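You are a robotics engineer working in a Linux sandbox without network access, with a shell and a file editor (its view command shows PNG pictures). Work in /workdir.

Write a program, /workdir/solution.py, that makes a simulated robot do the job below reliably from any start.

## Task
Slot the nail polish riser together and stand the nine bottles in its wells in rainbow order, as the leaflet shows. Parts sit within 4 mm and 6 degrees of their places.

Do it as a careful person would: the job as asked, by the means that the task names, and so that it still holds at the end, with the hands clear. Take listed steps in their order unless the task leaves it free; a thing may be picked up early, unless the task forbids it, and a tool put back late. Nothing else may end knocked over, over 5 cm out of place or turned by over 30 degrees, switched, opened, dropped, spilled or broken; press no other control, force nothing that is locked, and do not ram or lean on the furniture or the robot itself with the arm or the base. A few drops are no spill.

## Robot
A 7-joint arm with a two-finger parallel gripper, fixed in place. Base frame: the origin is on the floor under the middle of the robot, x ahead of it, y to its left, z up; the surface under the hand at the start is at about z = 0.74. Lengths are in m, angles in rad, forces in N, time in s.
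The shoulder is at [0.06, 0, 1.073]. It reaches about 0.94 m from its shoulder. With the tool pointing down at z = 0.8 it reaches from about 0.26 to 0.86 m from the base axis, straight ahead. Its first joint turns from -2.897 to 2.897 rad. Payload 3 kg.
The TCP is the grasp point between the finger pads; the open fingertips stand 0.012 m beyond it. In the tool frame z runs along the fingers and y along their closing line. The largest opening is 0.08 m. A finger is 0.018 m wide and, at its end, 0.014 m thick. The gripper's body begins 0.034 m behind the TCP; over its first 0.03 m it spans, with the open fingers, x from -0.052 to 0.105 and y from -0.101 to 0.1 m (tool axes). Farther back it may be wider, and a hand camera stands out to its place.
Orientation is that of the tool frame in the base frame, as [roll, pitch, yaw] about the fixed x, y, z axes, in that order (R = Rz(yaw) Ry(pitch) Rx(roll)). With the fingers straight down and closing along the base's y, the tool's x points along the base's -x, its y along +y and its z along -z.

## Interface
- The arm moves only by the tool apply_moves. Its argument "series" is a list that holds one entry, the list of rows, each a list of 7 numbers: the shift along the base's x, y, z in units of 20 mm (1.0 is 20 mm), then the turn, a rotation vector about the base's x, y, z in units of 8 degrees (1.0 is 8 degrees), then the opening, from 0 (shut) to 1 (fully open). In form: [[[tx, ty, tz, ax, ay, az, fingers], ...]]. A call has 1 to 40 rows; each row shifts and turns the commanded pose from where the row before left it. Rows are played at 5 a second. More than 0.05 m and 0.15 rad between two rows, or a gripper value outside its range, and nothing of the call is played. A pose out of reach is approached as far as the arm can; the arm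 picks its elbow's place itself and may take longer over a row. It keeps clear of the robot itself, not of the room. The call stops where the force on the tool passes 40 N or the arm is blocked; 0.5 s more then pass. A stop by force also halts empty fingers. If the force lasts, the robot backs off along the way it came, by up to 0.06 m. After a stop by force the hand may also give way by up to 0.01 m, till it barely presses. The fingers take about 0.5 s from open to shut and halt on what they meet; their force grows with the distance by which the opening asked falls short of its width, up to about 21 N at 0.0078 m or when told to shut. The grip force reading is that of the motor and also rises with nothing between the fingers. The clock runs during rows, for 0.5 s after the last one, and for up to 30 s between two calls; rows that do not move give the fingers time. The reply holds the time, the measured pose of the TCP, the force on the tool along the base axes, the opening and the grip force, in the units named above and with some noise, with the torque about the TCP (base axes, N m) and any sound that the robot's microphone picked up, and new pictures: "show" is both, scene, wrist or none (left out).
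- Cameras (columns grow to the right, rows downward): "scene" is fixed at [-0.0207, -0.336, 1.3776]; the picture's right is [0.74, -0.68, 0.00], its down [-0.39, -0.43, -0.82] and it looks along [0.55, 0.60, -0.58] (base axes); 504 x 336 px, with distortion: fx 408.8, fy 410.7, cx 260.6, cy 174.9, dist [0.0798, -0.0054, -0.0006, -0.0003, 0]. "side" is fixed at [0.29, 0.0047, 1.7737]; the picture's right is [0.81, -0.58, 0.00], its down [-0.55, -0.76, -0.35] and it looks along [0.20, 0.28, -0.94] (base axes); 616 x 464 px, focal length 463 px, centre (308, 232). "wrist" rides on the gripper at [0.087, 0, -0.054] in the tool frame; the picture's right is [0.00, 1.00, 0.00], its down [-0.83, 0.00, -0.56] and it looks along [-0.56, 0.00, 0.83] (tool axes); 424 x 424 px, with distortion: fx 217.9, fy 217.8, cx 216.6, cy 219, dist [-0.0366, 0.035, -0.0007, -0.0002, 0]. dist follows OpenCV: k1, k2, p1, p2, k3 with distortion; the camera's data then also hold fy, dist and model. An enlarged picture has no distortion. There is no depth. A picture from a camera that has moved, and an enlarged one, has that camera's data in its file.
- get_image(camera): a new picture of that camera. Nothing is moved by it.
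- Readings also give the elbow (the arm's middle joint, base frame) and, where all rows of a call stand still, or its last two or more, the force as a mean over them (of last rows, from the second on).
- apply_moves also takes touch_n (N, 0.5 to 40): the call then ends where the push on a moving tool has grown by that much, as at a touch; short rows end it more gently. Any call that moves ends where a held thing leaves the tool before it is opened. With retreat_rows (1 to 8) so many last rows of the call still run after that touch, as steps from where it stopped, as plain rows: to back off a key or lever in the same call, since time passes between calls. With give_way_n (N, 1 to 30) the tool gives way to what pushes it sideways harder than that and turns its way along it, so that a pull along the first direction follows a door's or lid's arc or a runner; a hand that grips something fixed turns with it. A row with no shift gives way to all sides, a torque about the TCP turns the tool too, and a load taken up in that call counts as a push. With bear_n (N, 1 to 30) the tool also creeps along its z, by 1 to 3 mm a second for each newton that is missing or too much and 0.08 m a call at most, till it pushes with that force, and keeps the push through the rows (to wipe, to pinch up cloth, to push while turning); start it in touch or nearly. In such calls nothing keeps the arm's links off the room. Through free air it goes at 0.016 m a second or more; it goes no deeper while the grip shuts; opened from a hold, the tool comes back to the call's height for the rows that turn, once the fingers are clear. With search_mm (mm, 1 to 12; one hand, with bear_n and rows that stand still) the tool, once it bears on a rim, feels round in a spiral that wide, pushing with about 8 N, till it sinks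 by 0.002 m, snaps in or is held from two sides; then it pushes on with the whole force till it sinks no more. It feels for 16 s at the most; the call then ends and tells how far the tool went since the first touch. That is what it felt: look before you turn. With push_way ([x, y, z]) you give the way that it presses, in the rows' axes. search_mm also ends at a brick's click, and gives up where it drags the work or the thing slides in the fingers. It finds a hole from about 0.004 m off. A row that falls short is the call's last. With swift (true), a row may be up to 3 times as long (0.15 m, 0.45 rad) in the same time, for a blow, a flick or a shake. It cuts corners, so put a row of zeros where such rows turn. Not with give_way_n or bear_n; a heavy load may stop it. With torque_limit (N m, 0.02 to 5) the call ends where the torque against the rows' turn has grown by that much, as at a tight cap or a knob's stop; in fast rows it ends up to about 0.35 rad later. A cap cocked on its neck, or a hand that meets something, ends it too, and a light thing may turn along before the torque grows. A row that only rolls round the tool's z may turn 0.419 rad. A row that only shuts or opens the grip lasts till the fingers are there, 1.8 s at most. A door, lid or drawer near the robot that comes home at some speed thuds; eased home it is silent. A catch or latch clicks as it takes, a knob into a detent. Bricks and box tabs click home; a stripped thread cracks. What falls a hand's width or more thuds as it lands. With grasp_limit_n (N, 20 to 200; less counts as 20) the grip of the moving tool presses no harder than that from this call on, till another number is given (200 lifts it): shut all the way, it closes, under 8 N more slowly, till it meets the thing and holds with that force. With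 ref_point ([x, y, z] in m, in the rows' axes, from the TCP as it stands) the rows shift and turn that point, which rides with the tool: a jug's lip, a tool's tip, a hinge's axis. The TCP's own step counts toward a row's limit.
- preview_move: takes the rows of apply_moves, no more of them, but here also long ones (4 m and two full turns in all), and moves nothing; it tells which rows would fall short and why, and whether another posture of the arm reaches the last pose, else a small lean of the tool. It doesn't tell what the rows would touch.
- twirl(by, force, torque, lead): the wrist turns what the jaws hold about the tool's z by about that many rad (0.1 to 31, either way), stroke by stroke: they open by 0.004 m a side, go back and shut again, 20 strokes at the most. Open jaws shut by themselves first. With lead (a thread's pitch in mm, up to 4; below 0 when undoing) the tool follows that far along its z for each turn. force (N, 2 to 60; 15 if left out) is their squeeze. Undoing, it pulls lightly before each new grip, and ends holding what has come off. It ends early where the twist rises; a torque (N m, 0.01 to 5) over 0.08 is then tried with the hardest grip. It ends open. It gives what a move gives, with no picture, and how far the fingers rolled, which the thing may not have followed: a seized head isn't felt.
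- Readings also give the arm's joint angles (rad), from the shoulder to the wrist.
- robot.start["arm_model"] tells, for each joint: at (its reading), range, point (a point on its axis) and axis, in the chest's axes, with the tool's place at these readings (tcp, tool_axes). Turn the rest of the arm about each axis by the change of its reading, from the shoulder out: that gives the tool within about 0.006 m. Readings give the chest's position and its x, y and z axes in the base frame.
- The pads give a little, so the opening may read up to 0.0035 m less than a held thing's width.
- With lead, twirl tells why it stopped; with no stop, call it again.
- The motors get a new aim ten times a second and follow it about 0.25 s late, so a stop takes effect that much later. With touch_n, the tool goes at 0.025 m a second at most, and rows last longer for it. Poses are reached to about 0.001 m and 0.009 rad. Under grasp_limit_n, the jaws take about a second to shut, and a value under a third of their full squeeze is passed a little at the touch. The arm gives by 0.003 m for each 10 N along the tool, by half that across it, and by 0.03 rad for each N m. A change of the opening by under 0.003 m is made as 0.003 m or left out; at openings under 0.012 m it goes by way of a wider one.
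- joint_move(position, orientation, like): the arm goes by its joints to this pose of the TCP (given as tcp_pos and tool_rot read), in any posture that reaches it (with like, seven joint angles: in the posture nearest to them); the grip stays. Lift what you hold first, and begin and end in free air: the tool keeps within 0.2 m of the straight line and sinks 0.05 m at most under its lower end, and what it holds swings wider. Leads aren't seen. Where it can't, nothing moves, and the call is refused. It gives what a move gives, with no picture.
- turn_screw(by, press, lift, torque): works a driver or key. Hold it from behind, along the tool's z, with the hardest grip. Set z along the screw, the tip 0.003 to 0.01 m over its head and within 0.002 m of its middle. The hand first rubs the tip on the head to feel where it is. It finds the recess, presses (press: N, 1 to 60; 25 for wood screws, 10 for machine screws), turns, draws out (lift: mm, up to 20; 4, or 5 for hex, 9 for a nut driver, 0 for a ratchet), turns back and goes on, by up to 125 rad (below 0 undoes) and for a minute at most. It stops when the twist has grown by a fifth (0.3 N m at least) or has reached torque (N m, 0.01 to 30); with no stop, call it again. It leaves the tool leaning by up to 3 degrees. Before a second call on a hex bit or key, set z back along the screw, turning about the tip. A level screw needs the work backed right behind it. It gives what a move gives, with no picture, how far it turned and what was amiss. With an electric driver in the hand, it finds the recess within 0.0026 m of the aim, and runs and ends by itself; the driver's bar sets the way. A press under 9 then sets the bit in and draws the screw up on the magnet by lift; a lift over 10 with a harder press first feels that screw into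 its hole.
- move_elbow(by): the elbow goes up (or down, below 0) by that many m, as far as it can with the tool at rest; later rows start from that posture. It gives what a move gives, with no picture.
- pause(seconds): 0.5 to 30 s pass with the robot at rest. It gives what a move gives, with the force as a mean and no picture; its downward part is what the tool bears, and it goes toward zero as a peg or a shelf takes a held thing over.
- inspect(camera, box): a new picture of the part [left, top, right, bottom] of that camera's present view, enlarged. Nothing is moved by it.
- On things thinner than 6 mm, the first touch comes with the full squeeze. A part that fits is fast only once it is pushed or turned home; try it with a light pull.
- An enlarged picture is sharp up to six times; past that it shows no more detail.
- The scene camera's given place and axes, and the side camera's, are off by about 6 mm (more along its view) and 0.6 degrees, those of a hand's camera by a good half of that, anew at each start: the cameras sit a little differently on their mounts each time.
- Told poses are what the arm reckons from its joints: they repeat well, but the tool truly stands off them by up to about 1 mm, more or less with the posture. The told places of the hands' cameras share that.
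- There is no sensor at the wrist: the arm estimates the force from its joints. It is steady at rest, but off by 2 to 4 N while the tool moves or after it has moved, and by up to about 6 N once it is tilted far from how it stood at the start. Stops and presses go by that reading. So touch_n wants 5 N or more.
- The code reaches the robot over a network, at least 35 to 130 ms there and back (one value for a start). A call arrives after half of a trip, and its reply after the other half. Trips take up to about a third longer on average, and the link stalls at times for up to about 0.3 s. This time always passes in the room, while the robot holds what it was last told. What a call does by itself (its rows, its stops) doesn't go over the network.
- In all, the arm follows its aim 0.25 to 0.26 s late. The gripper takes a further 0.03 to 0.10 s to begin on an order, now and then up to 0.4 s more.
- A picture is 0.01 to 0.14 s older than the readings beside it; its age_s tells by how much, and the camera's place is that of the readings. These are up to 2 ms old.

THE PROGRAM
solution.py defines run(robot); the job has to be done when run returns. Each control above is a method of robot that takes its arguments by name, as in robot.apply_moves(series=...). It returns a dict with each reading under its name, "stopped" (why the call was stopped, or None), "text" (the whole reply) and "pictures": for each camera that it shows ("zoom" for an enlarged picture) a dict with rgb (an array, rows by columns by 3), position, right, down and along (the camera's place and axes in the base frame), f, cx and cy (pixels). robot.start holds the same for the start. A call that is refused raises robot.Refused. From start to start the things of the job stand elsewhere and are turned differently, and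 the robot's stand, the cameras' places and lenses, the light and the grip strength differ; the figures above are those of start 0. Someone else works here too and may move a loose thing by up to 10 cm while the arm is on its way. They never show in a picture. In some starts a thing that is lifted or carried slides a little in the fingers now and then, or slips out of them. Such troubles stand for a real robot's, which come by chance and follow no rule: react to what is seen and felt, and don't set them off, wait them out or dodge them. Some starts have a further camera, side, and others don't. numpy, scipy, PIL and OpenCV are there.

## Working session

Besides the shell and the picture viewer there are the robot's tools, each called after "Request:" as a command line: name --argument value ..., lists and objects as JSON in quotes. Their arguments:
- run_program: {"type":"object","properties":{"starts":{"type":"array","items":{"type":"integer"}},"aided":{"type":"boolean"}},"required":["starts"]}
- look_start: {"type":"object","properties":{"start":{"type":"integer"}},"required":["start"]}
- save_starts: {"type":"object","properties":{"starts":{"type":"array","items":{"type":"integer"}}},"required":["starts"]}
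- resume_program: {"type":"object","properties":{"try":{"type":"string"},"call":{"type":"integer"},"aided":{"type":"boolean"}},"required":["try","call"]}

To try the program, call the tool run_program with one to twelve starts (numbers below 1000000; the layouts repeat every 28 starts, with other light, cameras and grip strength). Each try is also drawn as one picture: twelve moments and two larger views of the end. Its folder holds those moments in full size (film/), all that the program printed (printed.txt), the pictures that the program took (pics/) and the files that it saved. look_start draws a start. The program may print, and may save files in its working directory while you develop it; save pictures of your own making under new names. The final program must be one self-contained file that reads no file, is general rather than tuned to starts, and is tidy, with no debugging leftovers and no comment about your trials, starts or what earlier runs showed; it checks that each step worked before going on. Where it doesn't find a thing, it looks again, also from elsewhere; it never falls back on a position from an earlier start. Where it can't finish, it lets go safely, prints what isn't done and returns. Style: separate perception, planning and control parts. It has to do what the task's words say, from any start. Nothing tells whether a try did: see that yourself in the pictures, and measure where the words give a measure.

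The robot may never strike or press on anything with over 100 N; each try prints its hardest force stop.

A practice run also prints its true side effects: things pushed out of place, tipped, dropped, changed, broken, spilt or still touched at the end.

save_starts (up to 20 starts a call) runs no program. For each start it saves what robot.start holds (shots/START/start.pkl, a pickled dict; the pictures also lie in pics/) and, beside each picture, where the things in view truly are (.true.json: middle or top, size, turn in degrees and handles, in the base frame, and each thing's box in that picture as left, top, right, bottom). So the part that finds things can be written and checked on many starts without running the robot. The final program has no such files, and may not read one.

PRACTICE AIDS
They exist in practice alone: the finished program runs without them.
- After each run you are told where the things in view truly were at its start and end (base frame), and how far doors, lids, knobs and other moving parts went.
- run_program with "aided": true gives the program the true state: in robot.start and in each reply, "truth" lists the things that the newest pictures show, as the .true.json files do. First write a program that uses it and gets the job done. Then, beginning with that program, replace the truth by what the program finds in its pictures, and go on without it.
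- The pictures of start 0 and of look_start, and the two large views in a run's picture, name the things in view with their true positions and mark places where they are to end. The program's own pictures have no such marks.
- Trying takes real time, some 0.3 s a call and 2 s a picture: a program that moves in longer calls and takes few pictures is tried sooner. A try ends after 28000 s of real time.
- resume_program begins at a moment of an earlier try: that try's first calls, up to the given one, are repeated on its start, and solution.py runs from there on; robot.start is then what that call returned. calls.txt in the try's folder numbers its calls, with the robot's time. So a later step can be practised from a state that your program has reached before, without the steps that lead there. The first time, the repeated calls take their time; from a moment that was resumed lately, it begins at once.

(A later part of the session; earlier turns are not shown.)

View /tmp/v/scene0.png

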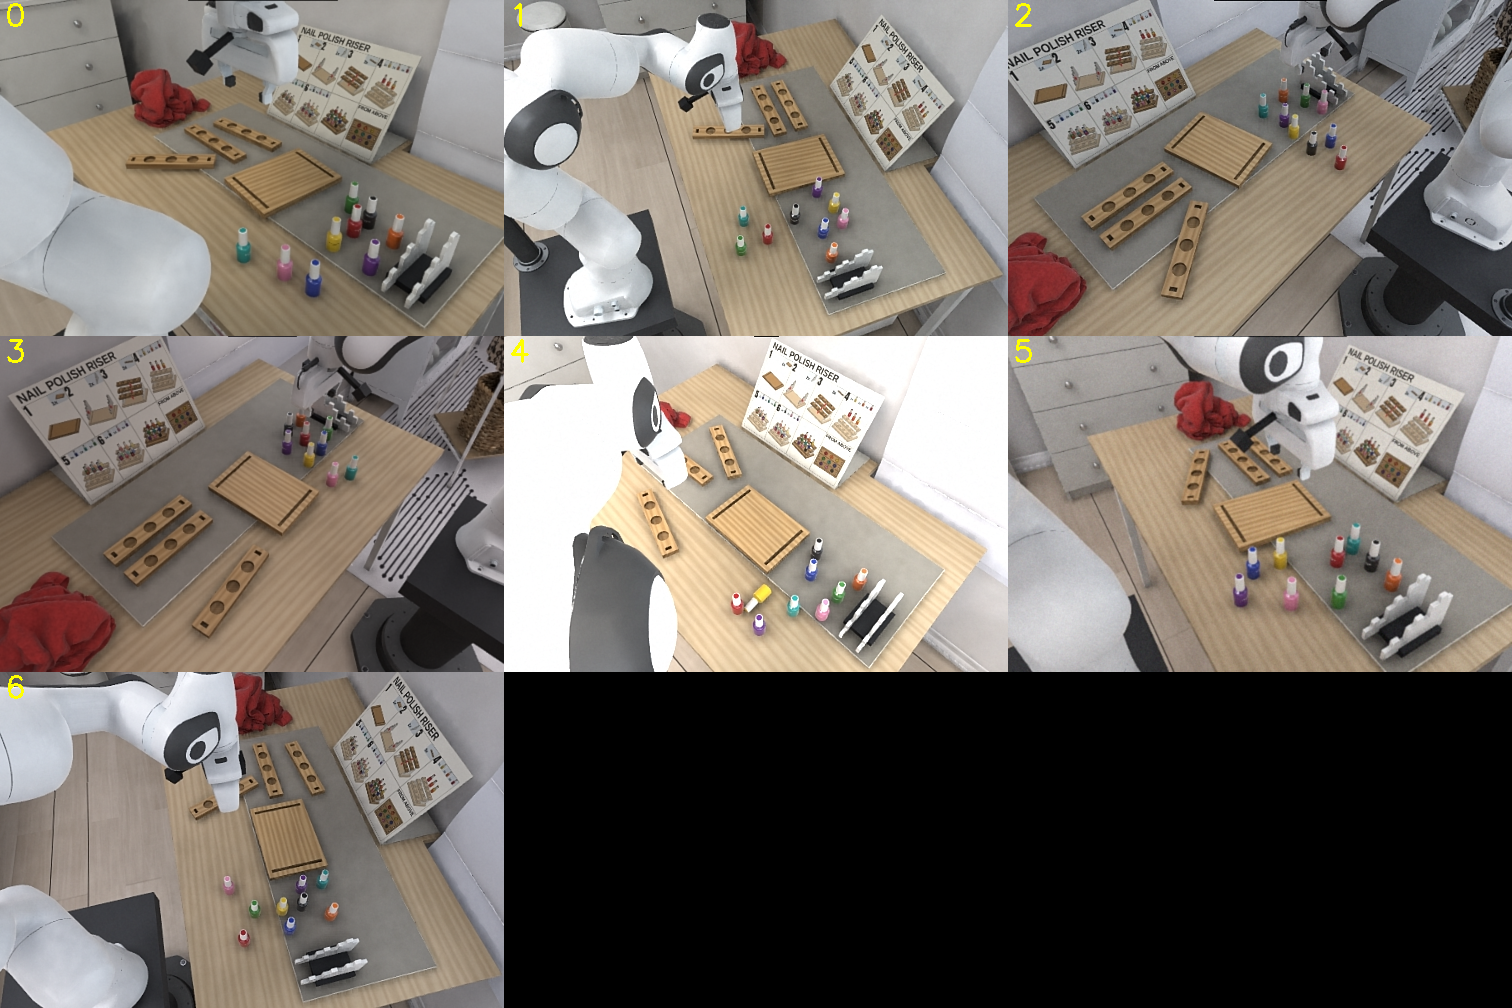

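View /tmp/v/scene1.png

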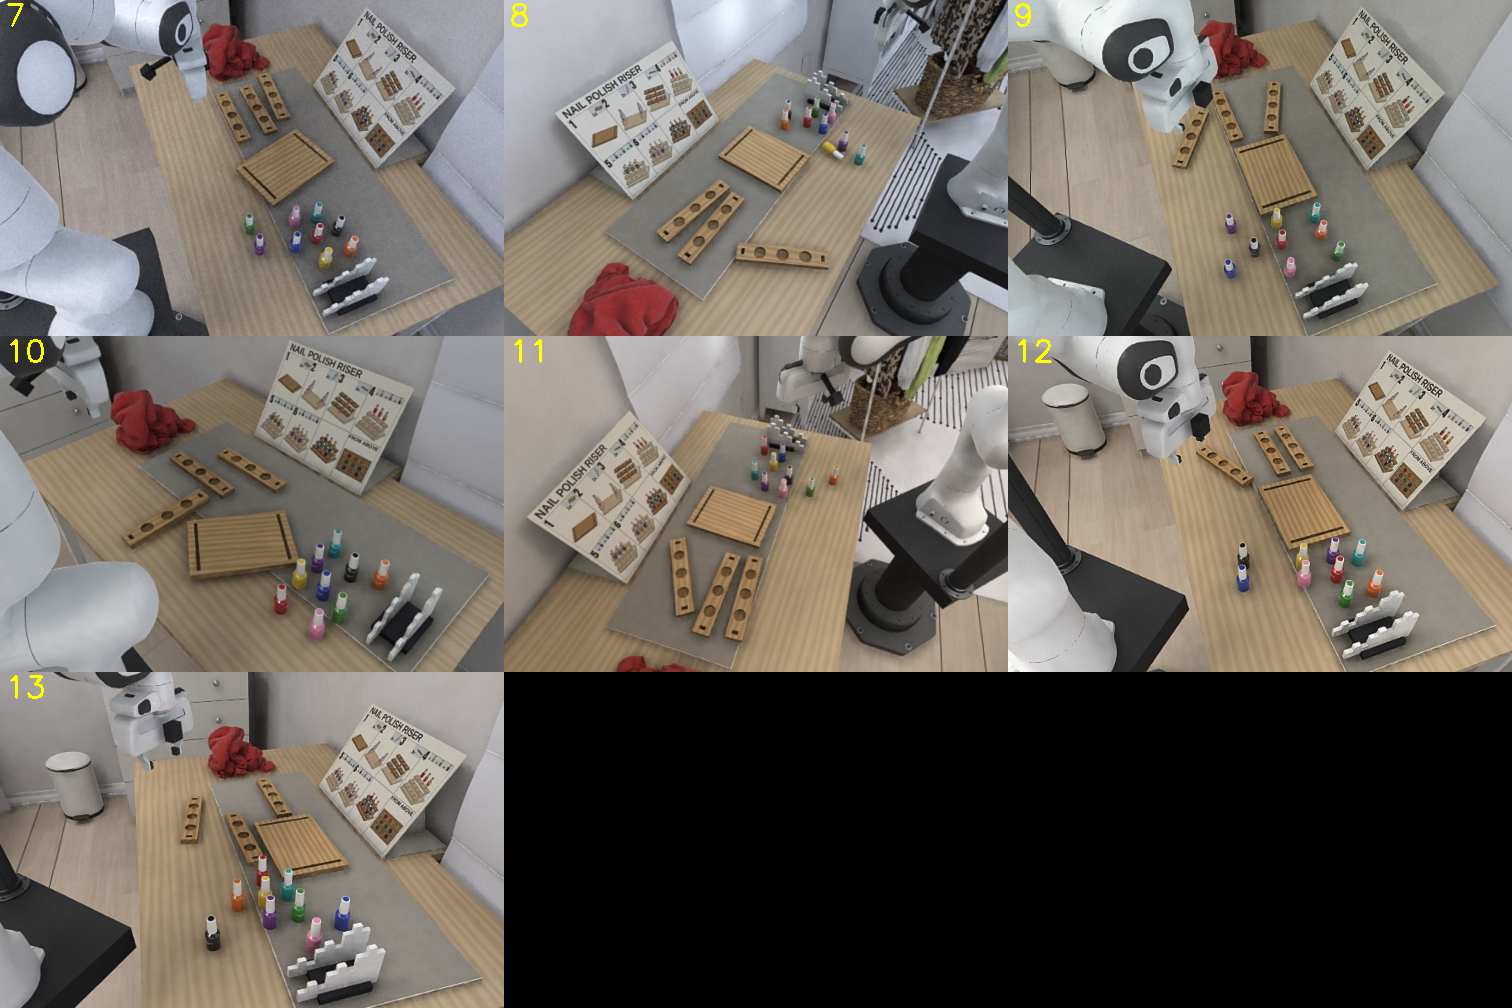

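View /tmp/v/scene2.png

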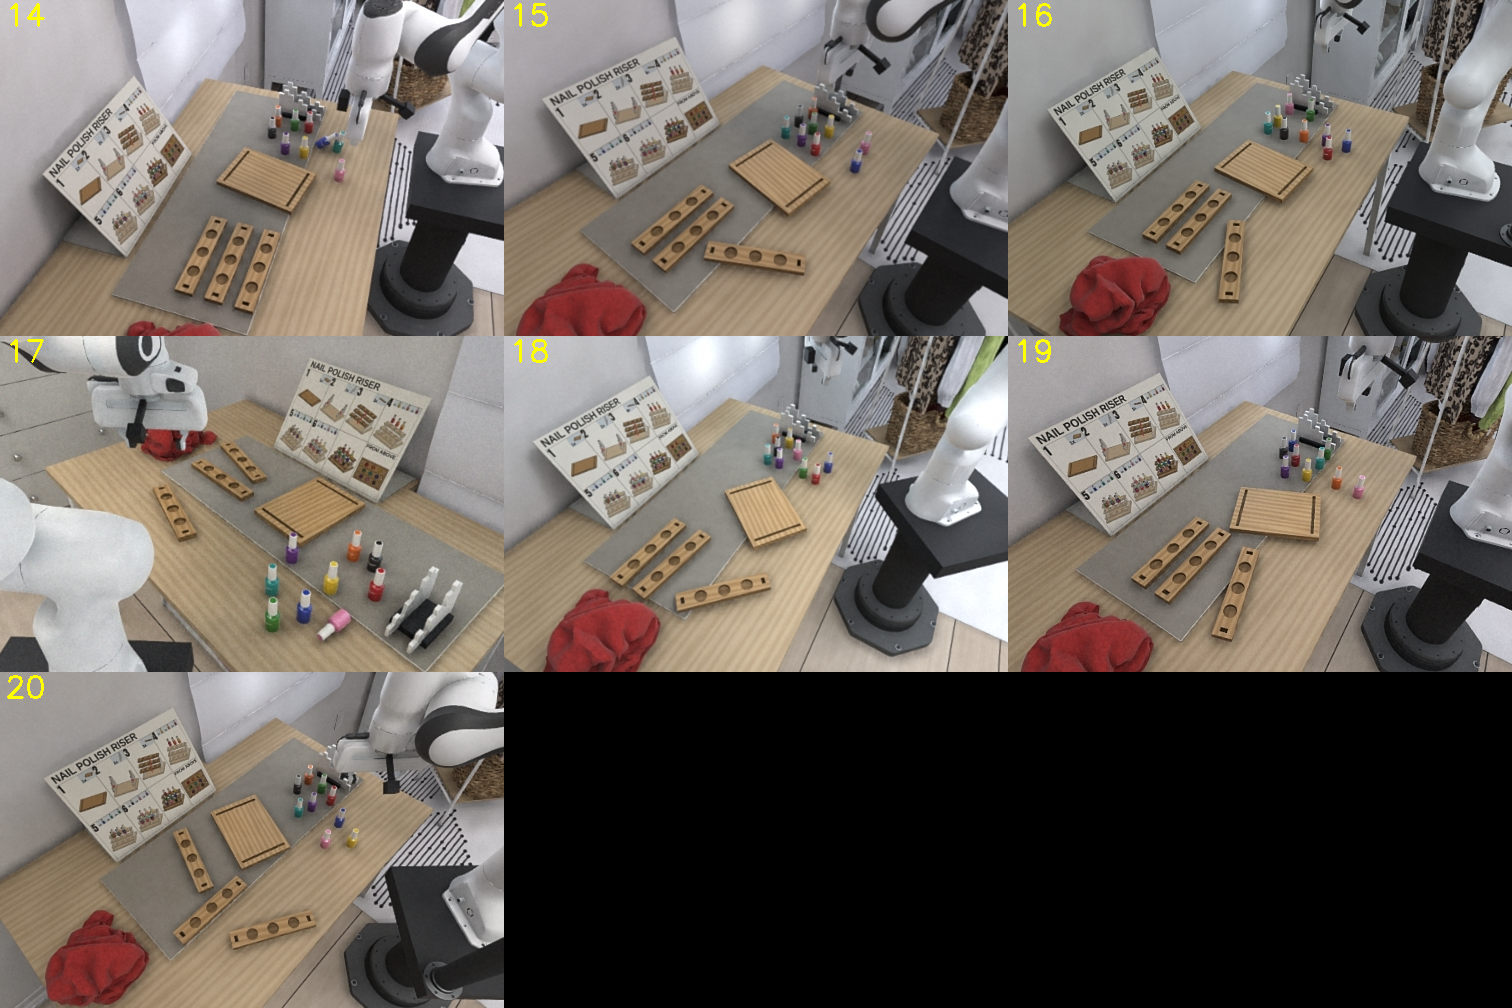

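View /tmp/v/scene3.png

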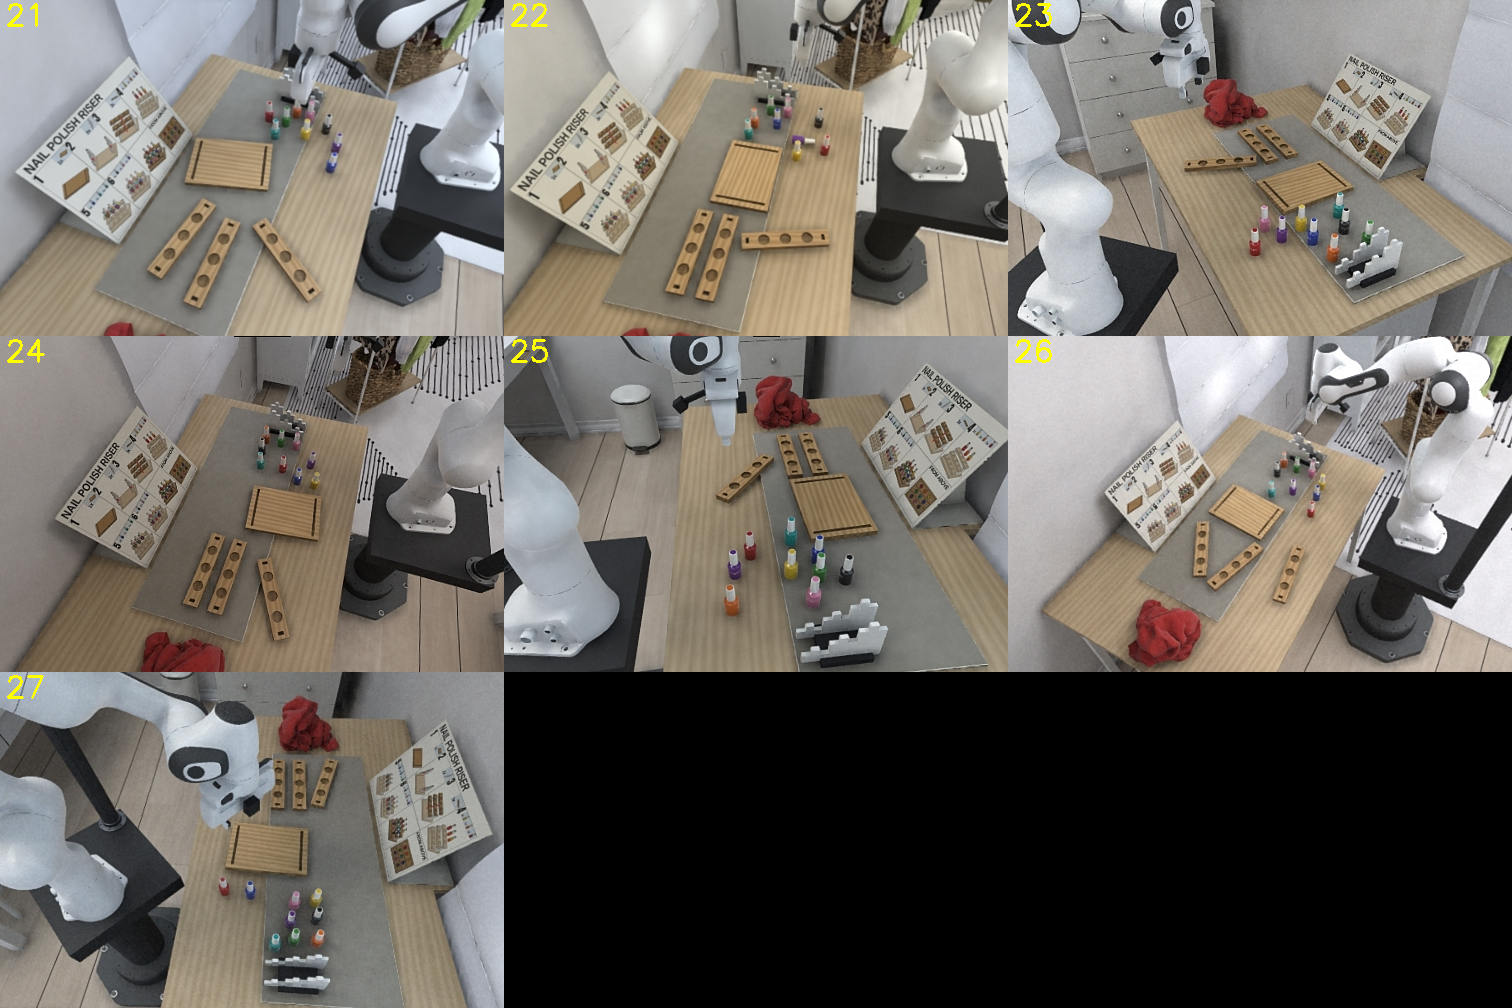

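```bash
cd /workdir; cat > solution.py <<'E'
import numpy as np, cv2, pickle
def run(robot):
    print([k for k in dir(robot) if not k.startswith('_')])
    def sv(n,r):
        p=r['pictures']['zoom']; print(n,{k:(v if k!='rgb' else v.shape) for k,v in p.items()}, r['clock'] if 'clock' in r else list(r))
        cv2.imwrite(n+'.png',p['rgb'][...,::-1])
    sv('leaf_all',robot.inspect(camera='side',box=[350,0,570,220]))
    sv('leaf_a',robot.inspect(camera='side',box=[380,0,480,100]))
    sv('leaf_b',robot.inspect(camera='side',box=[440,50,560,170]))
    sv('leaf_c',robot.inspect(camera='side',box=[350,60,450,160]))
    sv('leaf_d',robot.inspect(camera='side',box=[410,110,510,210]))
    sv('panels',robot.inspect(camera='scene',box=[370,205,480,315]))
    sv('bottles',robot.inspect(camera='scene',box=[310,170,420,280]))
    sv('shelves',robot.inspect(camera='scene',box=[175,90,285,200]))
    sv('base',robot.inspect(camera='scene',box=[220,120,345,245]))
    sv('wr',robot.inspect(camera='wrist',box=[0,100,212,312]))
    r=robot.get_image(camera='wrist'); print(r['text'])
E
```

```text
(no output)
```

Request:
run_program --starts '[0]' --aided true

```text
start 0: the program ran to its end; ended at 1 s after 11 calls; force stops 0; side effects: none; picture: runs/003_start0/film.png
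truly, at the start (base frame, m): riser base middle [0.606, 0.251, 0.756], turned 173.0 degrees; stepped side panel middle [0.567, -0.121, 0.803], turned -90.0 degrees; stepped side panel middle [0.567, -0.169, 0.803], turned -90.0 degrees; riser shelf middle [0.444, 0.522, 0.754], turned -46.0 degrees; riser shelf middle [0.588, 0.52, 0.756], turned -90.0 degrees; riser shelf middle [0.693, 0.495, 0.756], turned -83.0 degrees; polish bottle middle [0.582, 0.012, 0.787], turned -7.0 degrees; polish bottle middle [0.618, -0.065, 0.787], turned 116.0 degrees; polish bottle middle [0.518, 0.016, 0.787], turned -48.0 degrees; polish bottle middle [0.643, 0.064, 0.787], turned 34.0 degrees; polish bottle middle [0.363, 0.127, 0.779], turned 13.0 degrees; polish bottle middle [0.405, -0.026, 0.779], turned 70.0 degrees; polish bottle middle [0.521, -0.073, 0.787], turned 105.0 degrees; polish bottle middle [0.392, 0.037, 0.779], turned 112.0 degrees; polish bottle middle [0.629, 0.006, 0.787], turned -90.0 degrees; beige felt board middle [0.66, 0.24, 0.744], turned -90.0 degrees
truly, at the end (base frame, m): riser base middle [0.606, 0.251, 0.756], turned 173.0 degrees; stepped side panel middle [0.567, -0.121, 0.803], turned -90.0 degrees; stepped side panel middle [0.567, -0.169, 0.803], turned -90.0 degrees; riser shelf middle [0.444, 0.522, 0.754], turned -46.0 degrees; riser shelf middle [0.588, 0.52, 0.756], turned -90.0 degrees; riser shelf middle [0.693, 0.495, 0.756], turned -83.0 degrees; polish bottle middle [0.582, 0.012, 0.787], turned -7.0 degrees; polish bottle middle [0.618, -0.065, 0.787], turned 116.0 degrees; polish bottle middle [0.518, 0.016, 0.787], turned -48.0 degrees; polish bottle middle [0.643, 0.064, 0.787], turned 34.0 degrees; polish bottle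 middle [0.363, 0.127, 0.779], turned 13.0 degrees; polish bottle middle [0.405, -0.026, 0.779], turned 70.0 degrees; polish bottle middle [0.521, -0.073, 0.787], turned 105.0 degrees; polish bottle middle [0.392, 0.037, 0.779], turned 112.0 degrees; polish bottle middle [0.629, 0.006, 0.787], turned -90.0 degrees; beige felt board middle [0.66, 0.24, 0.744], turned -90.0 degrees
leaf_c {'position': array([0.29  , 0.0047, 1.7737]), 'right': array([ 0.812 , -0.5837,  0.    ]), 'down': array([-0.547 , -0.761 , -0.3489]), 'along': array([ 0.2036,  0.2833, -0.9372]), 'f': 2150.4, 'cx': -118.9, 'cy': 798.1, 'age_s': 0.118, 'rgb': (464, 616, 3)} ['stopped', 'text', '4.64 times; it has an f, cx and cy of its own', 'truth', 'pictures']
leaf_d {'position': array([0.29  , 0.0047, 1.7737]), 'right': array([ 0.812 , -0.5837,  0.    ]), 'down': array([-0.547 , -0.761 , -0.3489]), 'along': array([ 0.2036,  0.2833, -0.9372]), 'f': 2150.4, 'cx': -397.3, 'cy': 566.1, 'age_s': 0.084, 'rgb': (464, 616, 3)} ['stopped', 'text', '4.64 times; it has an f, cx and cy of its own', 'truth', 'pictures']
panels {'position': array([-0.0207, -0.336 ,  1.3776]), 'right': array([ 0.7361, -0.6769,  0.    ]), 'down': array([-0.391 , -0.4252, -0.8163]), 'along': array([ 0.5526,  0.6009, -0.5776]), 'f': 1253.3, 'cx': -242.9, 'cy': -90.1, 'age_s': 0.113, 'rgb': (332, 504, 3)} ['stopped', 'text', '3.07 times; it has an f, cx and cy of its own', 'truth', 'pictures']
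bottles {'position': array([-0.0207, -0.336 ,  1.3776]), 'right': array([ 0.7361, -0.6769,  0.    ]), 'down': array([-0.391 , -0.4252, -0.8163]), 'along': array([ 0.5526,  0.6009, -0.5776]), 'f': 1245.7, 'cx': -63.0, 'cy': 14.7, 'age_s': 0.09, 'rgb': (332, 504, 3)} ['stopped', 'text', '3.05 times; it has an f, cx and cy of its own', 'truth', 'pictures']
shelves {'position': array([-0.0207, -0.336 ,  1.3776]), 'right': array([ 0.7361, -0.6769,  0.    ]), 'down': array([-0.391 , -0.4252, -0.8163]), 'along': array([ 0.5526,  0.6009, -0.5776]), 'f': 1242.9, 'cx': 344.5, 'cy': 255.8, 'age_s': 0.123, 'rgb': (332, 504, 3)} ['stopped', 'text', '3.04 times; it has an f, cx and cy of its own', 'truth', 'pictures']
base {'position': array([-0.0207, -0.336 ,  1.3776]), 'right': array([ 0.7361, -0.6769,  0.    ]), 'down': array([-0.391 , -0.4252, -0.8163]), 'along': array([ 0.5526,  0.6009, -0.5776]), 'f': 1092.2, 'cx': 193.8, 'cy': 145.7, 'age_s': 0.08, 'rgb': (332, 504, 3)} ['stopped', 'text', '2.67 times; it has an f, cx and cy of its own', 'truth', 'pictures']
wr {'position': array([0.3314, 0.1688, 1.1431]), 'right': array([-1.8e-03,  1.0e+00, -8.0e-04]), 'down': array([0.8281, 0.002 , 0.5606]), 'along': array([ 5.606e-01,  4.000e-04, -8.281e-01]), 'f': 431.8, 'cx': 431.3, 'cy': 237.6, 'age_s': 0.029, 'rgb': (424, 424, 3)} ['stopped', 'text', '1.98 times; it has an f, cx and cy of its own', 'truth', 'pictures']
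taken
```

Request:
look_start --start 14

```text
clock: 0.0
tcp_pos: [0.3454, 0.3484, 1.0865]
tool_rot: [-3.14, 0.0, -3.142]
wrist_force: [0.0, 0.0, 0.0]
moment: [0.0, 0.0, 0.0]
width: 0.08
grasp_force: 0.1
joint angles: [0.881, -0.304, 0.003, 2.358, 0.0, 1.089, 0.883]
elbow: [0.0501, -0.012, 1.3991]
chest position: [-0.0, 0.0001, 1.0731]
chest axes: [[1.0, -0.0002, 0.0], [0.0002, 1.0, 0.0], [0.0, 0.0, 1.0]]
pictures: runs/004_start14/pics/000_scene.png, runs/004_start14/pics/000_wrist.png, runs/004_start14/pics/000_side.png
```

```bash
cd /workdir; ls -R runs/003_start0 | head -70; cat runs/003_start0/calls.txt; cd runs/003_start0; python3 -c "
import cv2,numpy as np
a=[cv2.imread(f'leaf_{k}.png') for k in 'abcd']
cv2.imwrite('/tmp/v/leaf.png',np.vstack([np.hstack(a[:2]),np.hstack(a[2:])]))
a=[cv2.imread(f'{k}.png') for k in ['panels','bottles','shelves','base']]
cv2.imwrite('/tmp/v/parts.png',cv2.resize(np.vstack([np.hstack(a[:2]),np.hstack(a[2:])]),None,fx=1.5,fy=1.5,interpolation=cv2.INTER_CUBIC))
"
```

```text
runs/003_start0:
base.png
bottles.png
calls.txt
film
film.png
leaf_a.png
leaf_all.png
leaf_b.png
leaf_c.png
leaf_d.png
panels.png
pics
printed.txt
shelves.png
solution.py
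wr.png

runs/003_start0/film:
00_0s.png
01_0s.png
02_0s.png
03_0s.png
04_0s.png
05_0s.png
06_1s.png
07_1s.png
08_1s.png
09_1s.png
10_1s.png
11_1s.png

runs/003_start0/pics:
000_scene.json
000_scene.png
000_side.json
000_side.png
000_wrist.json
000_wrist.png
001_zoom.json
001_zoom.png
002_zoom.json
002_zoom.png
003_zoom.json
003_zoom.png
004_zoom.json
004_zoom.png
005_zoom.json
005_zoom.png
006_zoom.json
006_zoom.png
007_zoom.json
007_zoom.png
008_zoom.json
008_zoom.png
009_zoom.json
009_zoom.png
010_zoom.json
010_zoom.png
011_wrist.json
011_wrist.png
1 0.1 s inspect
2 0.2 s inspect
3 0.3 s inspect
4 0.4 s inspect
5 0.5 s inspect
6 0.6 s inspect
7 0.7 s inspect
8 0.8 s inspect
9 0.9 s inspect
10 1.0 s inspect
11 1.1 s get_image
```

View /tmp/v/leaf.png

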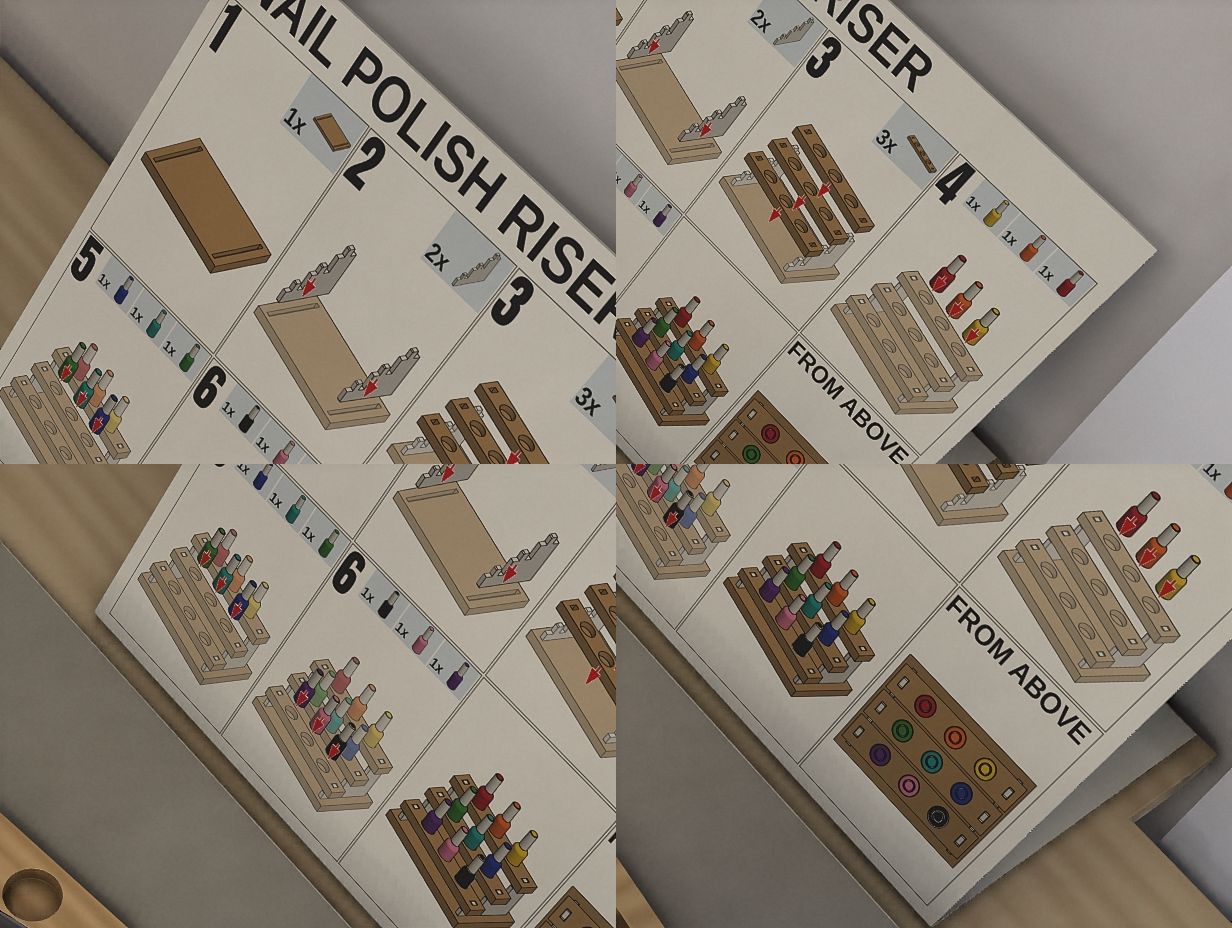

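View /tmp/v/parts.png

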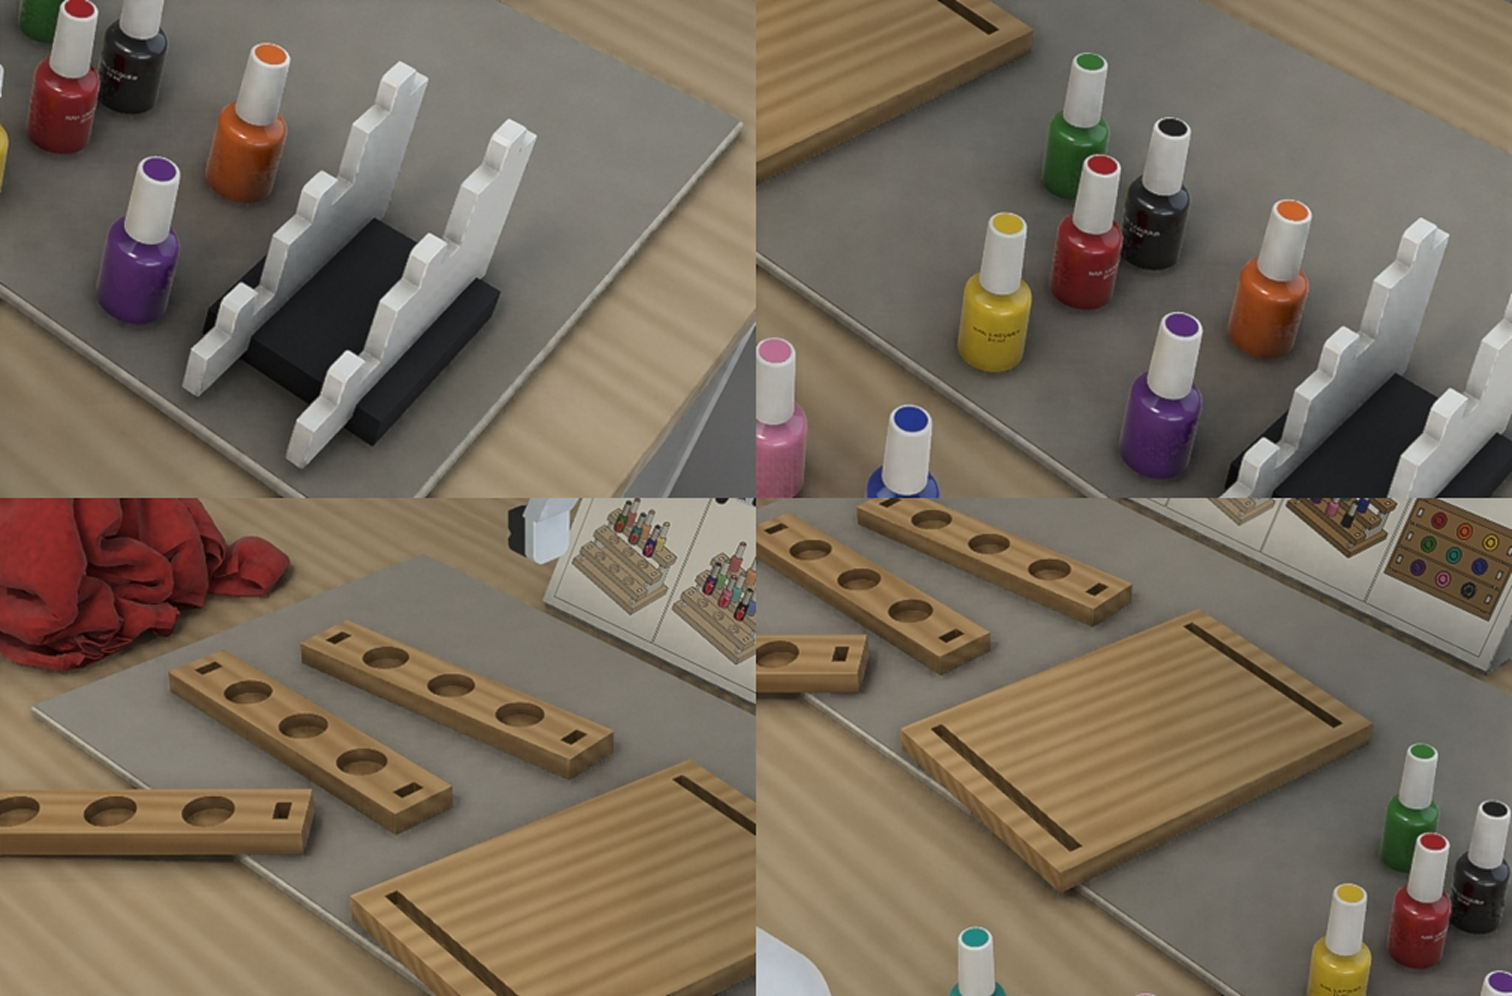

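View /workdir/runs/004_start14/pics/000_side.png

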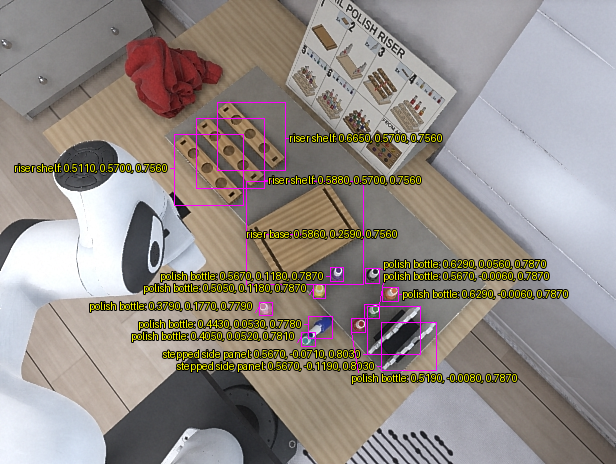

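```bash
cd /workdir; python3 -c "
import json
for s in [4,8,14,17,22]:
    seen=set()
    for c in ['side','scene','wrist']:
        for t in json.load(open(f'shots/{s}/pics/000_{c}.true.json'))['things']:
            if 'bottle' in t['name'] and t['tilt']>0 and tuple(t['centre']) not in seen: seen.add(tuple(t['centre'])); print(s,t)
"; python3 -c "
import pickle, numpy as np, cv2
ims=[]
for s in [0,1,4,9,12,14,17,18,20,23,24,27]:
    st=pickle.load(open(f'/workdir/shots/{s}/start.pkl','rb'))
    im=st['pictures']['wrist']['rgb'].copy()
    p=st['pictures']['wrist']; print(s,p['f'],p['cx'],p['cy'],p['dist'],np.round(p['position']-np.array(st['tcp_pos']),4),p['along'],im.shape, st['pictures']['side']['position'])
    cv2.putText(im,str(s),(5,25),0,1,(255,255,0),2)
    ims.append(im)
g=np.vstack([np.hstack(ims[i*4:i*4+4]) for i in range(3)])
cv2.imwrite(f'/tmp/v/wrist.png',g[...,::-1])
"
```

```text
4 {'name': 'polish bottle', 'centre': [0.42, 0.135, 0.755], 'size': [0.03, 0.03, 0.078], 'yaw': -89.0, 'tilt': 90, 'foot_top_z': [0.734, 0.776], 'box': [381, 213, 404, 247]}
8 {'name': 'polish bottle', 'centre': [0.478, 0.078, 0.755], 'size': [0.03, 0.03, 0.078], 'yaw': -108.0, 'tilt': 90, 'foot_top_z': [0.736, 0.775], 'box': [339, 319, 374, 348]}
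14 {'name': 'polish bottle', 'centre': [0.405, 0.052, 0.781], 'size': [0.03, 0.03, 0.078], 'yaw': 77.0, 'tilt': 9, 'foot_top_z': [0.739, 0.822], 'box': [301, 332, 315, 346]}
14 {'name': 'polish bottle', 'centre': [0.443, 0.053, 0.778], 'size': [0.03, 0.03, 0.078], 'yaw': 162.0, 'tilt': 41, 'foot_top_z': [0.737, 0.82], 'box': [308, 316, 332, 338]}
17 {'name': 'polish bottle', 'centre': [0.207, -0.404, 0.755], 'size': [0.03, 0.03, 0.078], 'yaw': -135.0, 'tilt': 90, 'foot_top_z': [0.734, 0.776], 'box': [420, 222, 436, 256]}
22 {'name': 'polish bottle', 'centre': [0.428, 0.01, 0.755], 'size': [0.03, 0.03, 0.078], 'yaw': -87.0, 'tilt': 90, 'foot_top_z': [0.737, 0.773], 'box': [391, 229, 409, 265]}
0 217.9 216.6 219.0 [-0.0366  0.035  -0.0007 -0.0002  0.    ] [-0.0863  0.0004  0.0536] [ 5.606e-01  3.000e-04 -8.281e-01] (424, 424, 3) [0.29   0.0047 1.7737]
1 217.9 216.6 219.0 [-0.0366  0.035  -0.0007 -0.0002  0.    ] [-0.0866  0.      0.0533] [ 0.5617 -0.0018 -0.8274] (424, 424, 3) [0.1518 0.0312 2.1571]
4 217.9 216.6 219.0 [-0.0366  0.035  -0.0007 -0.0002  0.    ] [-0.0862  0.      0.0532] [ 5.622e-01 -7.000e-04 -8.270e-01] (424, 424, 3) [0.1757 0.4411 2.1531]
9 217.9 216.6 219.0 [-0.0366  0.035  -0.0007 -0.0002  0.    ] [-0.0866  0.0001  0.0528] [ 5.644e-01 -7.000e-04 -8.256e-01] (424, 424, 3) [0.2546 0.1782 2.1322]
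12 217.9 216.6 219.0 [-0.0366  0.035  -0.0007 -0.0002  0.    ] [-0.0862  0.0002  0.0534] [ 0.5633 -0.001  -0.8262] (424, 424, 3) [0.0695 0.2455 1.7658]
14 217.9 216.6 219.0 [-0.0366  0.035  -0.0007 -0.0002  0.    ] [-0.0871  0.0001  0.0529] [ 0.5627 -0.0011 -0.8267] (424, 424, 3) [0.3927 0.0422 1.7756]
17 217.9 216.6 219.0 [-0.0366  0.035  -0.0007 -0.0002  0.    ] [-0.0868  0.0004  0.0535] [ 5.617e-01  6.000e-04 -8.273e-01] (424, 424, 3) [ 0.3278 -0.0813  1.8408]
18 217.9 216.6 219.0 [-0.0366  0.035  -0.0007 -0.0002  0.    ] [-0.0862 -0.0001  0.0533] [ 5.615e-01 -7.000e-04 -8.275e-01] (424, 424, 3) [0.6055 0.3479 2.1264]
20 217.9 216.6 219.0 [-0.0366  0.035  -0.0007 -0.0002  0.    ] [-0.0861  0.0003  0.0533] [ 0.5644 -0.     -0.8255] (424, 424, 3) [-0.0371  0.492   2.1474]
23 217.9 216.6 219.0 [-0.0366  0.035  -0.0007 -0.0002  0.    ] [-0.0866 -0.0005  0.0531] [ 0.5628 -0.0011 -0.8266] (424, 424, 3) [0.243  0.4182 1.861 ]
24 217.9 216.6 219.0 [-0.0366  0.035  -0.0007 -0.0002  0.    ] [-0.0869 -0.0002  0.0535] [ 5.628e-01  6.000e-04 -8.266e-01] (424, 424, 3) [0.3999 0.0272 1.8343]
27 217.9 216.6 219.0 [-0.0366  0.035  -0.0007 -0.0002  0.    ] [-0.0868 -0.0005  0.0538] [ 5.624e-01  5.000e-04 -8.269e-01] (424, 424, 3) [0.2896 0.1437 2.1549]
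```

View /tmp/v/wrist.png

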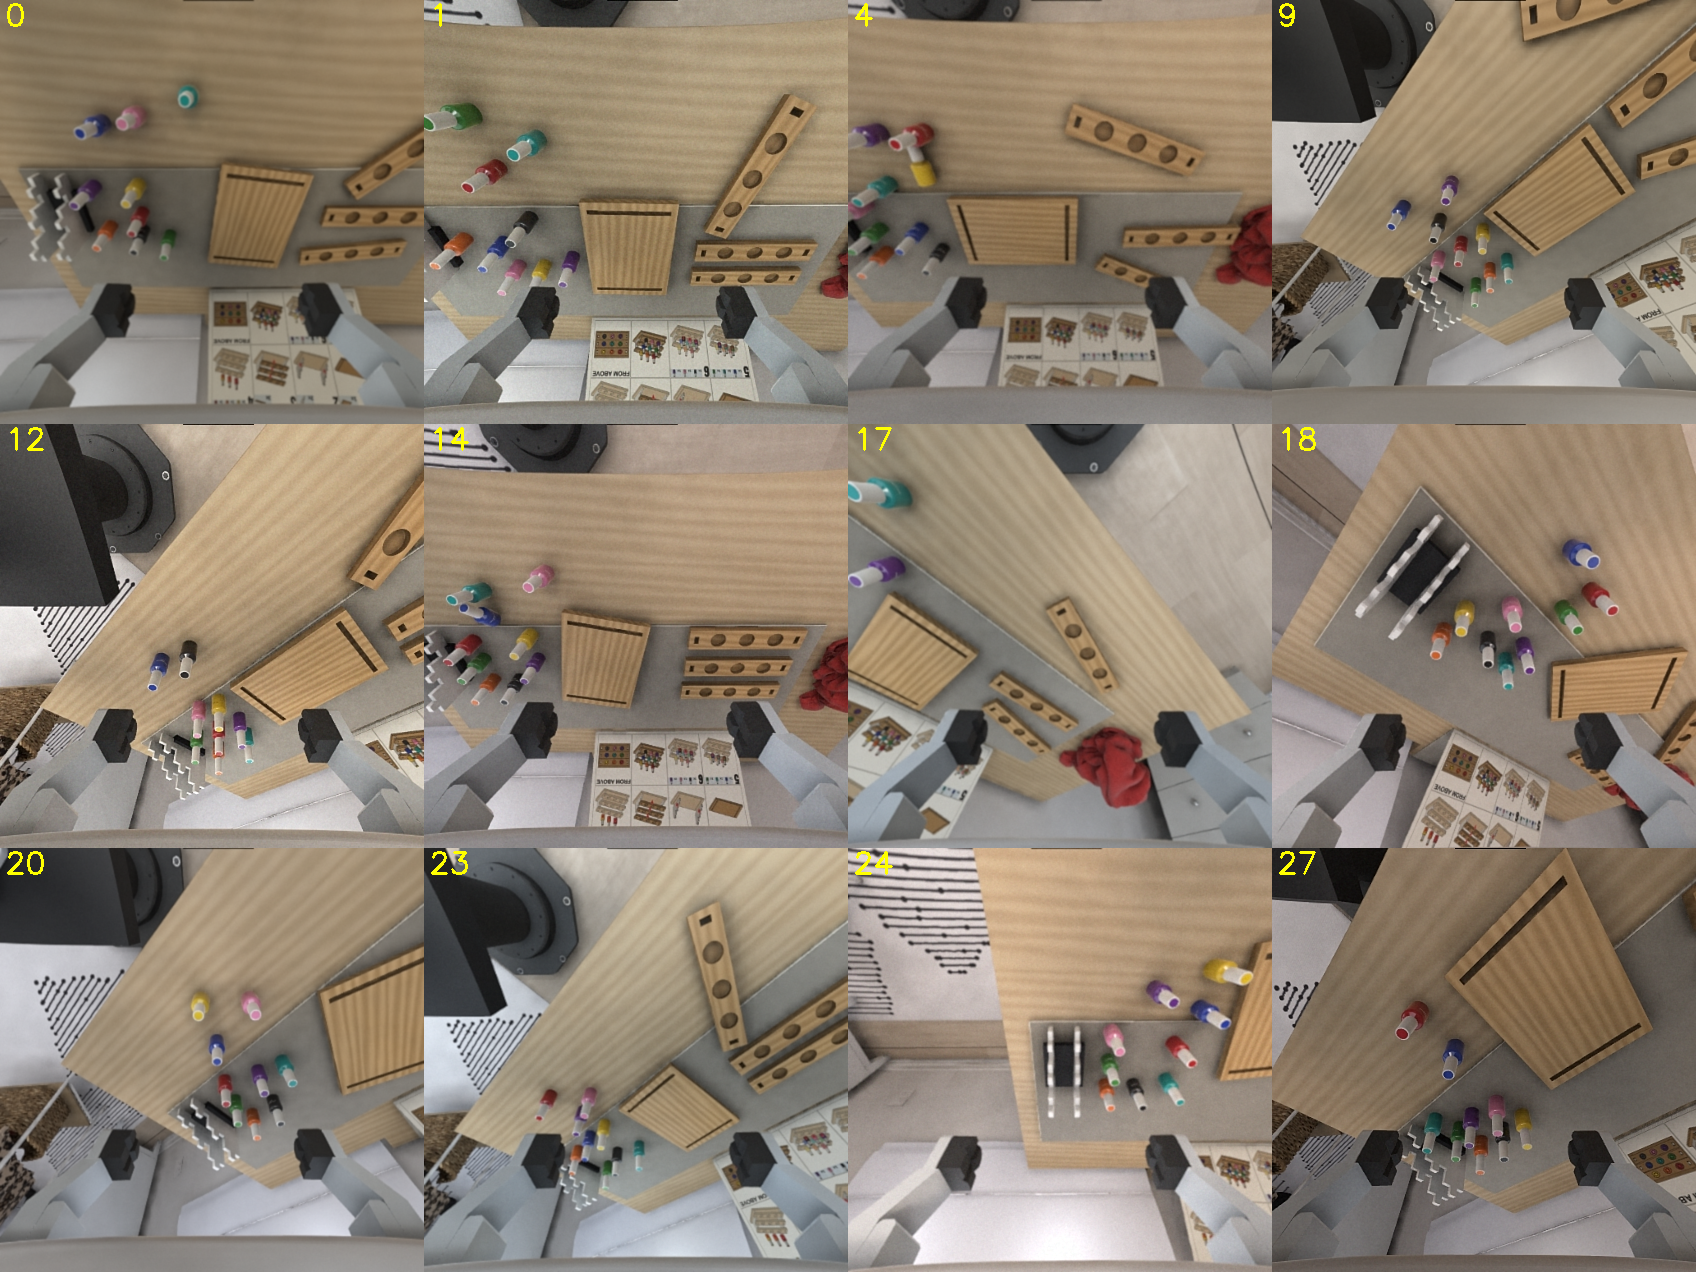

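```bash
mkdir -p /workdir/dev; cd /workdir; cat > dev/explore_lib.py <<'E'
import numpy as np, cv2, pickle, time
from scipy.spatial.transform import Rotation as Rot
def rz(a): return Rot.from_rotvec([0,0,a]).as_matrix()
def ry(a): return Rot.from_rotvec([0,a,0]).as_matrix()
DOWN=np.diag([-1.,1.,-1.])
def toolR(head,pitch=0.): return rz(head)@ry(pitch)@DOWN
class Arm:
    def __init__(s,robot):
        s.r=robot; s.note(robot.start); s.grip=1.0; s.log=[]
    def note(s,r):
        s.last=r; s.p=np.array(r['tcp_pos']); s.R=Rot.from_euler('xyz',r['tool_rot']).as_matrix(); s.q=np.array(r['joint angles'])
    def go(s,p,R=None,grip=None,step=0.04,turn=0.14,hold=0,**kw):
        R=s.R if R is None else R
        if grip is not None: s.grip=grip/0.08
        d=np.array(p)-s.p; w=Rot.from_matrix(R@s.R.T).as_rotvec()
        n=int(max(1,np.ceil(np.linalg.norm(d)/step),np.ceil(np.linalg.norm(w)/turn)))
        rows=[[*map(float,d/n/0.02),*map(float,w/n/np.radians(8)),s.grip]]*n+[[0.]*6+[s.grip]]*hold
        while rows:
            r=s.r.apply_moves(series=[rows[:40]],**kw); rows=rows[40:]; s.note(r)
            if r['stopped']: print('STOP',r['stopped']); break
        print('go',np.round(p,4),'err mm',np.round((s.p-p)*1e3,2),'rot',np.round(Rot.from_matrix(s.R@R.T).as_rotvec(),4),'F',r['wrist_force'],'w',r['width'],r['grasp_force'],'q',s.q,'t',r['clock'])
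        return r
    def shot(s,name,box=None,camera='wrist'):
        r=s.r.get_image(camera=camera) if box is None else s.r.inspect(camera=camera,box=[float(b) for b in box])
        pic=r['pictures'][camera if box is None else 'zoom']
        s.log.append(dict(name=name,pic=pic,p=s.p.copy(),R=s.R.copy(),q=s.q.copy(),truth=r.get('truth'),width=s.last['width']))
        return pic
    def save(s): pickle.dump(s.log,open('log.pkl','wb'))
def aim(target,head,dist,pitch=0.):
    "tool pose whose camera axis meets target at dist"
    R=toolR(head,pitch); along=R@np.array([-0.5627,0,0.8267]); cam=np.array(target)-along*dist
    return cam-R@np.array([0.0866,0,-0.0533]),R
def boxz(z,cx=216.6,cy=219): h=212/z; return [cx-h,cy-h,cx+h,cy+h]
E
cat dev/explore_lib.py > solution.py; cat >> solution.py <<'E'
def run(robot):
    a=Arm(robot)
    B=np.array([0.645,0.214,0.764])
    for i,(h,d,pt) in enumerate([(0,0.36,0),(-1.2,0.36,0),(0.3,0.36,0.5),(1.5,0.36,0),(1.57,0.36,0.5),(2.6,0.36,0.3)]):
        p,R=aim(B,h,d,pt)
        if i==3: a.go(a.p,toolR(0.9,0.2))
        r=a.go(p,R,hold=1)
        if i==0: print(r['text']); a.shot('full',[0,0,424,424]); a.shot('raw')
        a.shot(f'base{i}',boxz(2))
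    a.go(a.p+[0,0,0.03],toolR(1.57))
    # slot ends close
    for i,t in enumerate([[0.54,0.218,0.764]]):
        p,R=aim(t,1.535,0.2,0.5); a.go(p,R,hold=1); a.shot('slot',boxz(2))
        a.shot('slotz',boxz(6,216.6,150));a.shot('slotz',boxz(6,216.6,285))
    a.go(a.p+[0,0,0.1],toolR(1.57))
    p,R=aim([0.638,0.47,0.764],1.57,0.3,0.58); a.go(p,R,hold=1); a.shot('shelf',boxz(2))
    p,R=aim([0.638,0.385,0.764],1.57,0.18,0.58); a.go(p,R,hold=1); a.shot('shelfend',boxz(4))
    p,R=aim([0.638,0.47,0.764],1.57,0.18,0.0); a.go(p,R,hold=1); a.shot('shelfwell',boxz(4))
    a.go([0.55,0.1,1.0],toolR(0))
    p,R=aim([0.617,-0.171,0.803],-1.57,0.27,-0.35); a.go(p,R,hold=1); a.shot('panel',boxz(3))
    p,R=aim([0.617,-0.195,0.803],-1.57,0.27,0.55); a.go(p,R,hold=1); a.shot('paneltop',boxz(3))
    p,R=aim([0.617,-0.195,0.803],0,0.27,0.); a.go(p,R,hold=1); a.shot('panelfront',boxz(3))
    p,R=aim([0.417,0.076,0.78],-1.2,0.2,-0.4); a.go(a.p*[1,1,0]+[0,0,1.0]); a.go([p[0],p[1],1.0],R); a.go(p,R,hold=1); a.shot('bottle',boxz(4))
    a.go([0.5,0.0,1.0],toolR(0));
    a.shot('hand',camera='scene')
    a.save()
E
```

```text
(no output)
```

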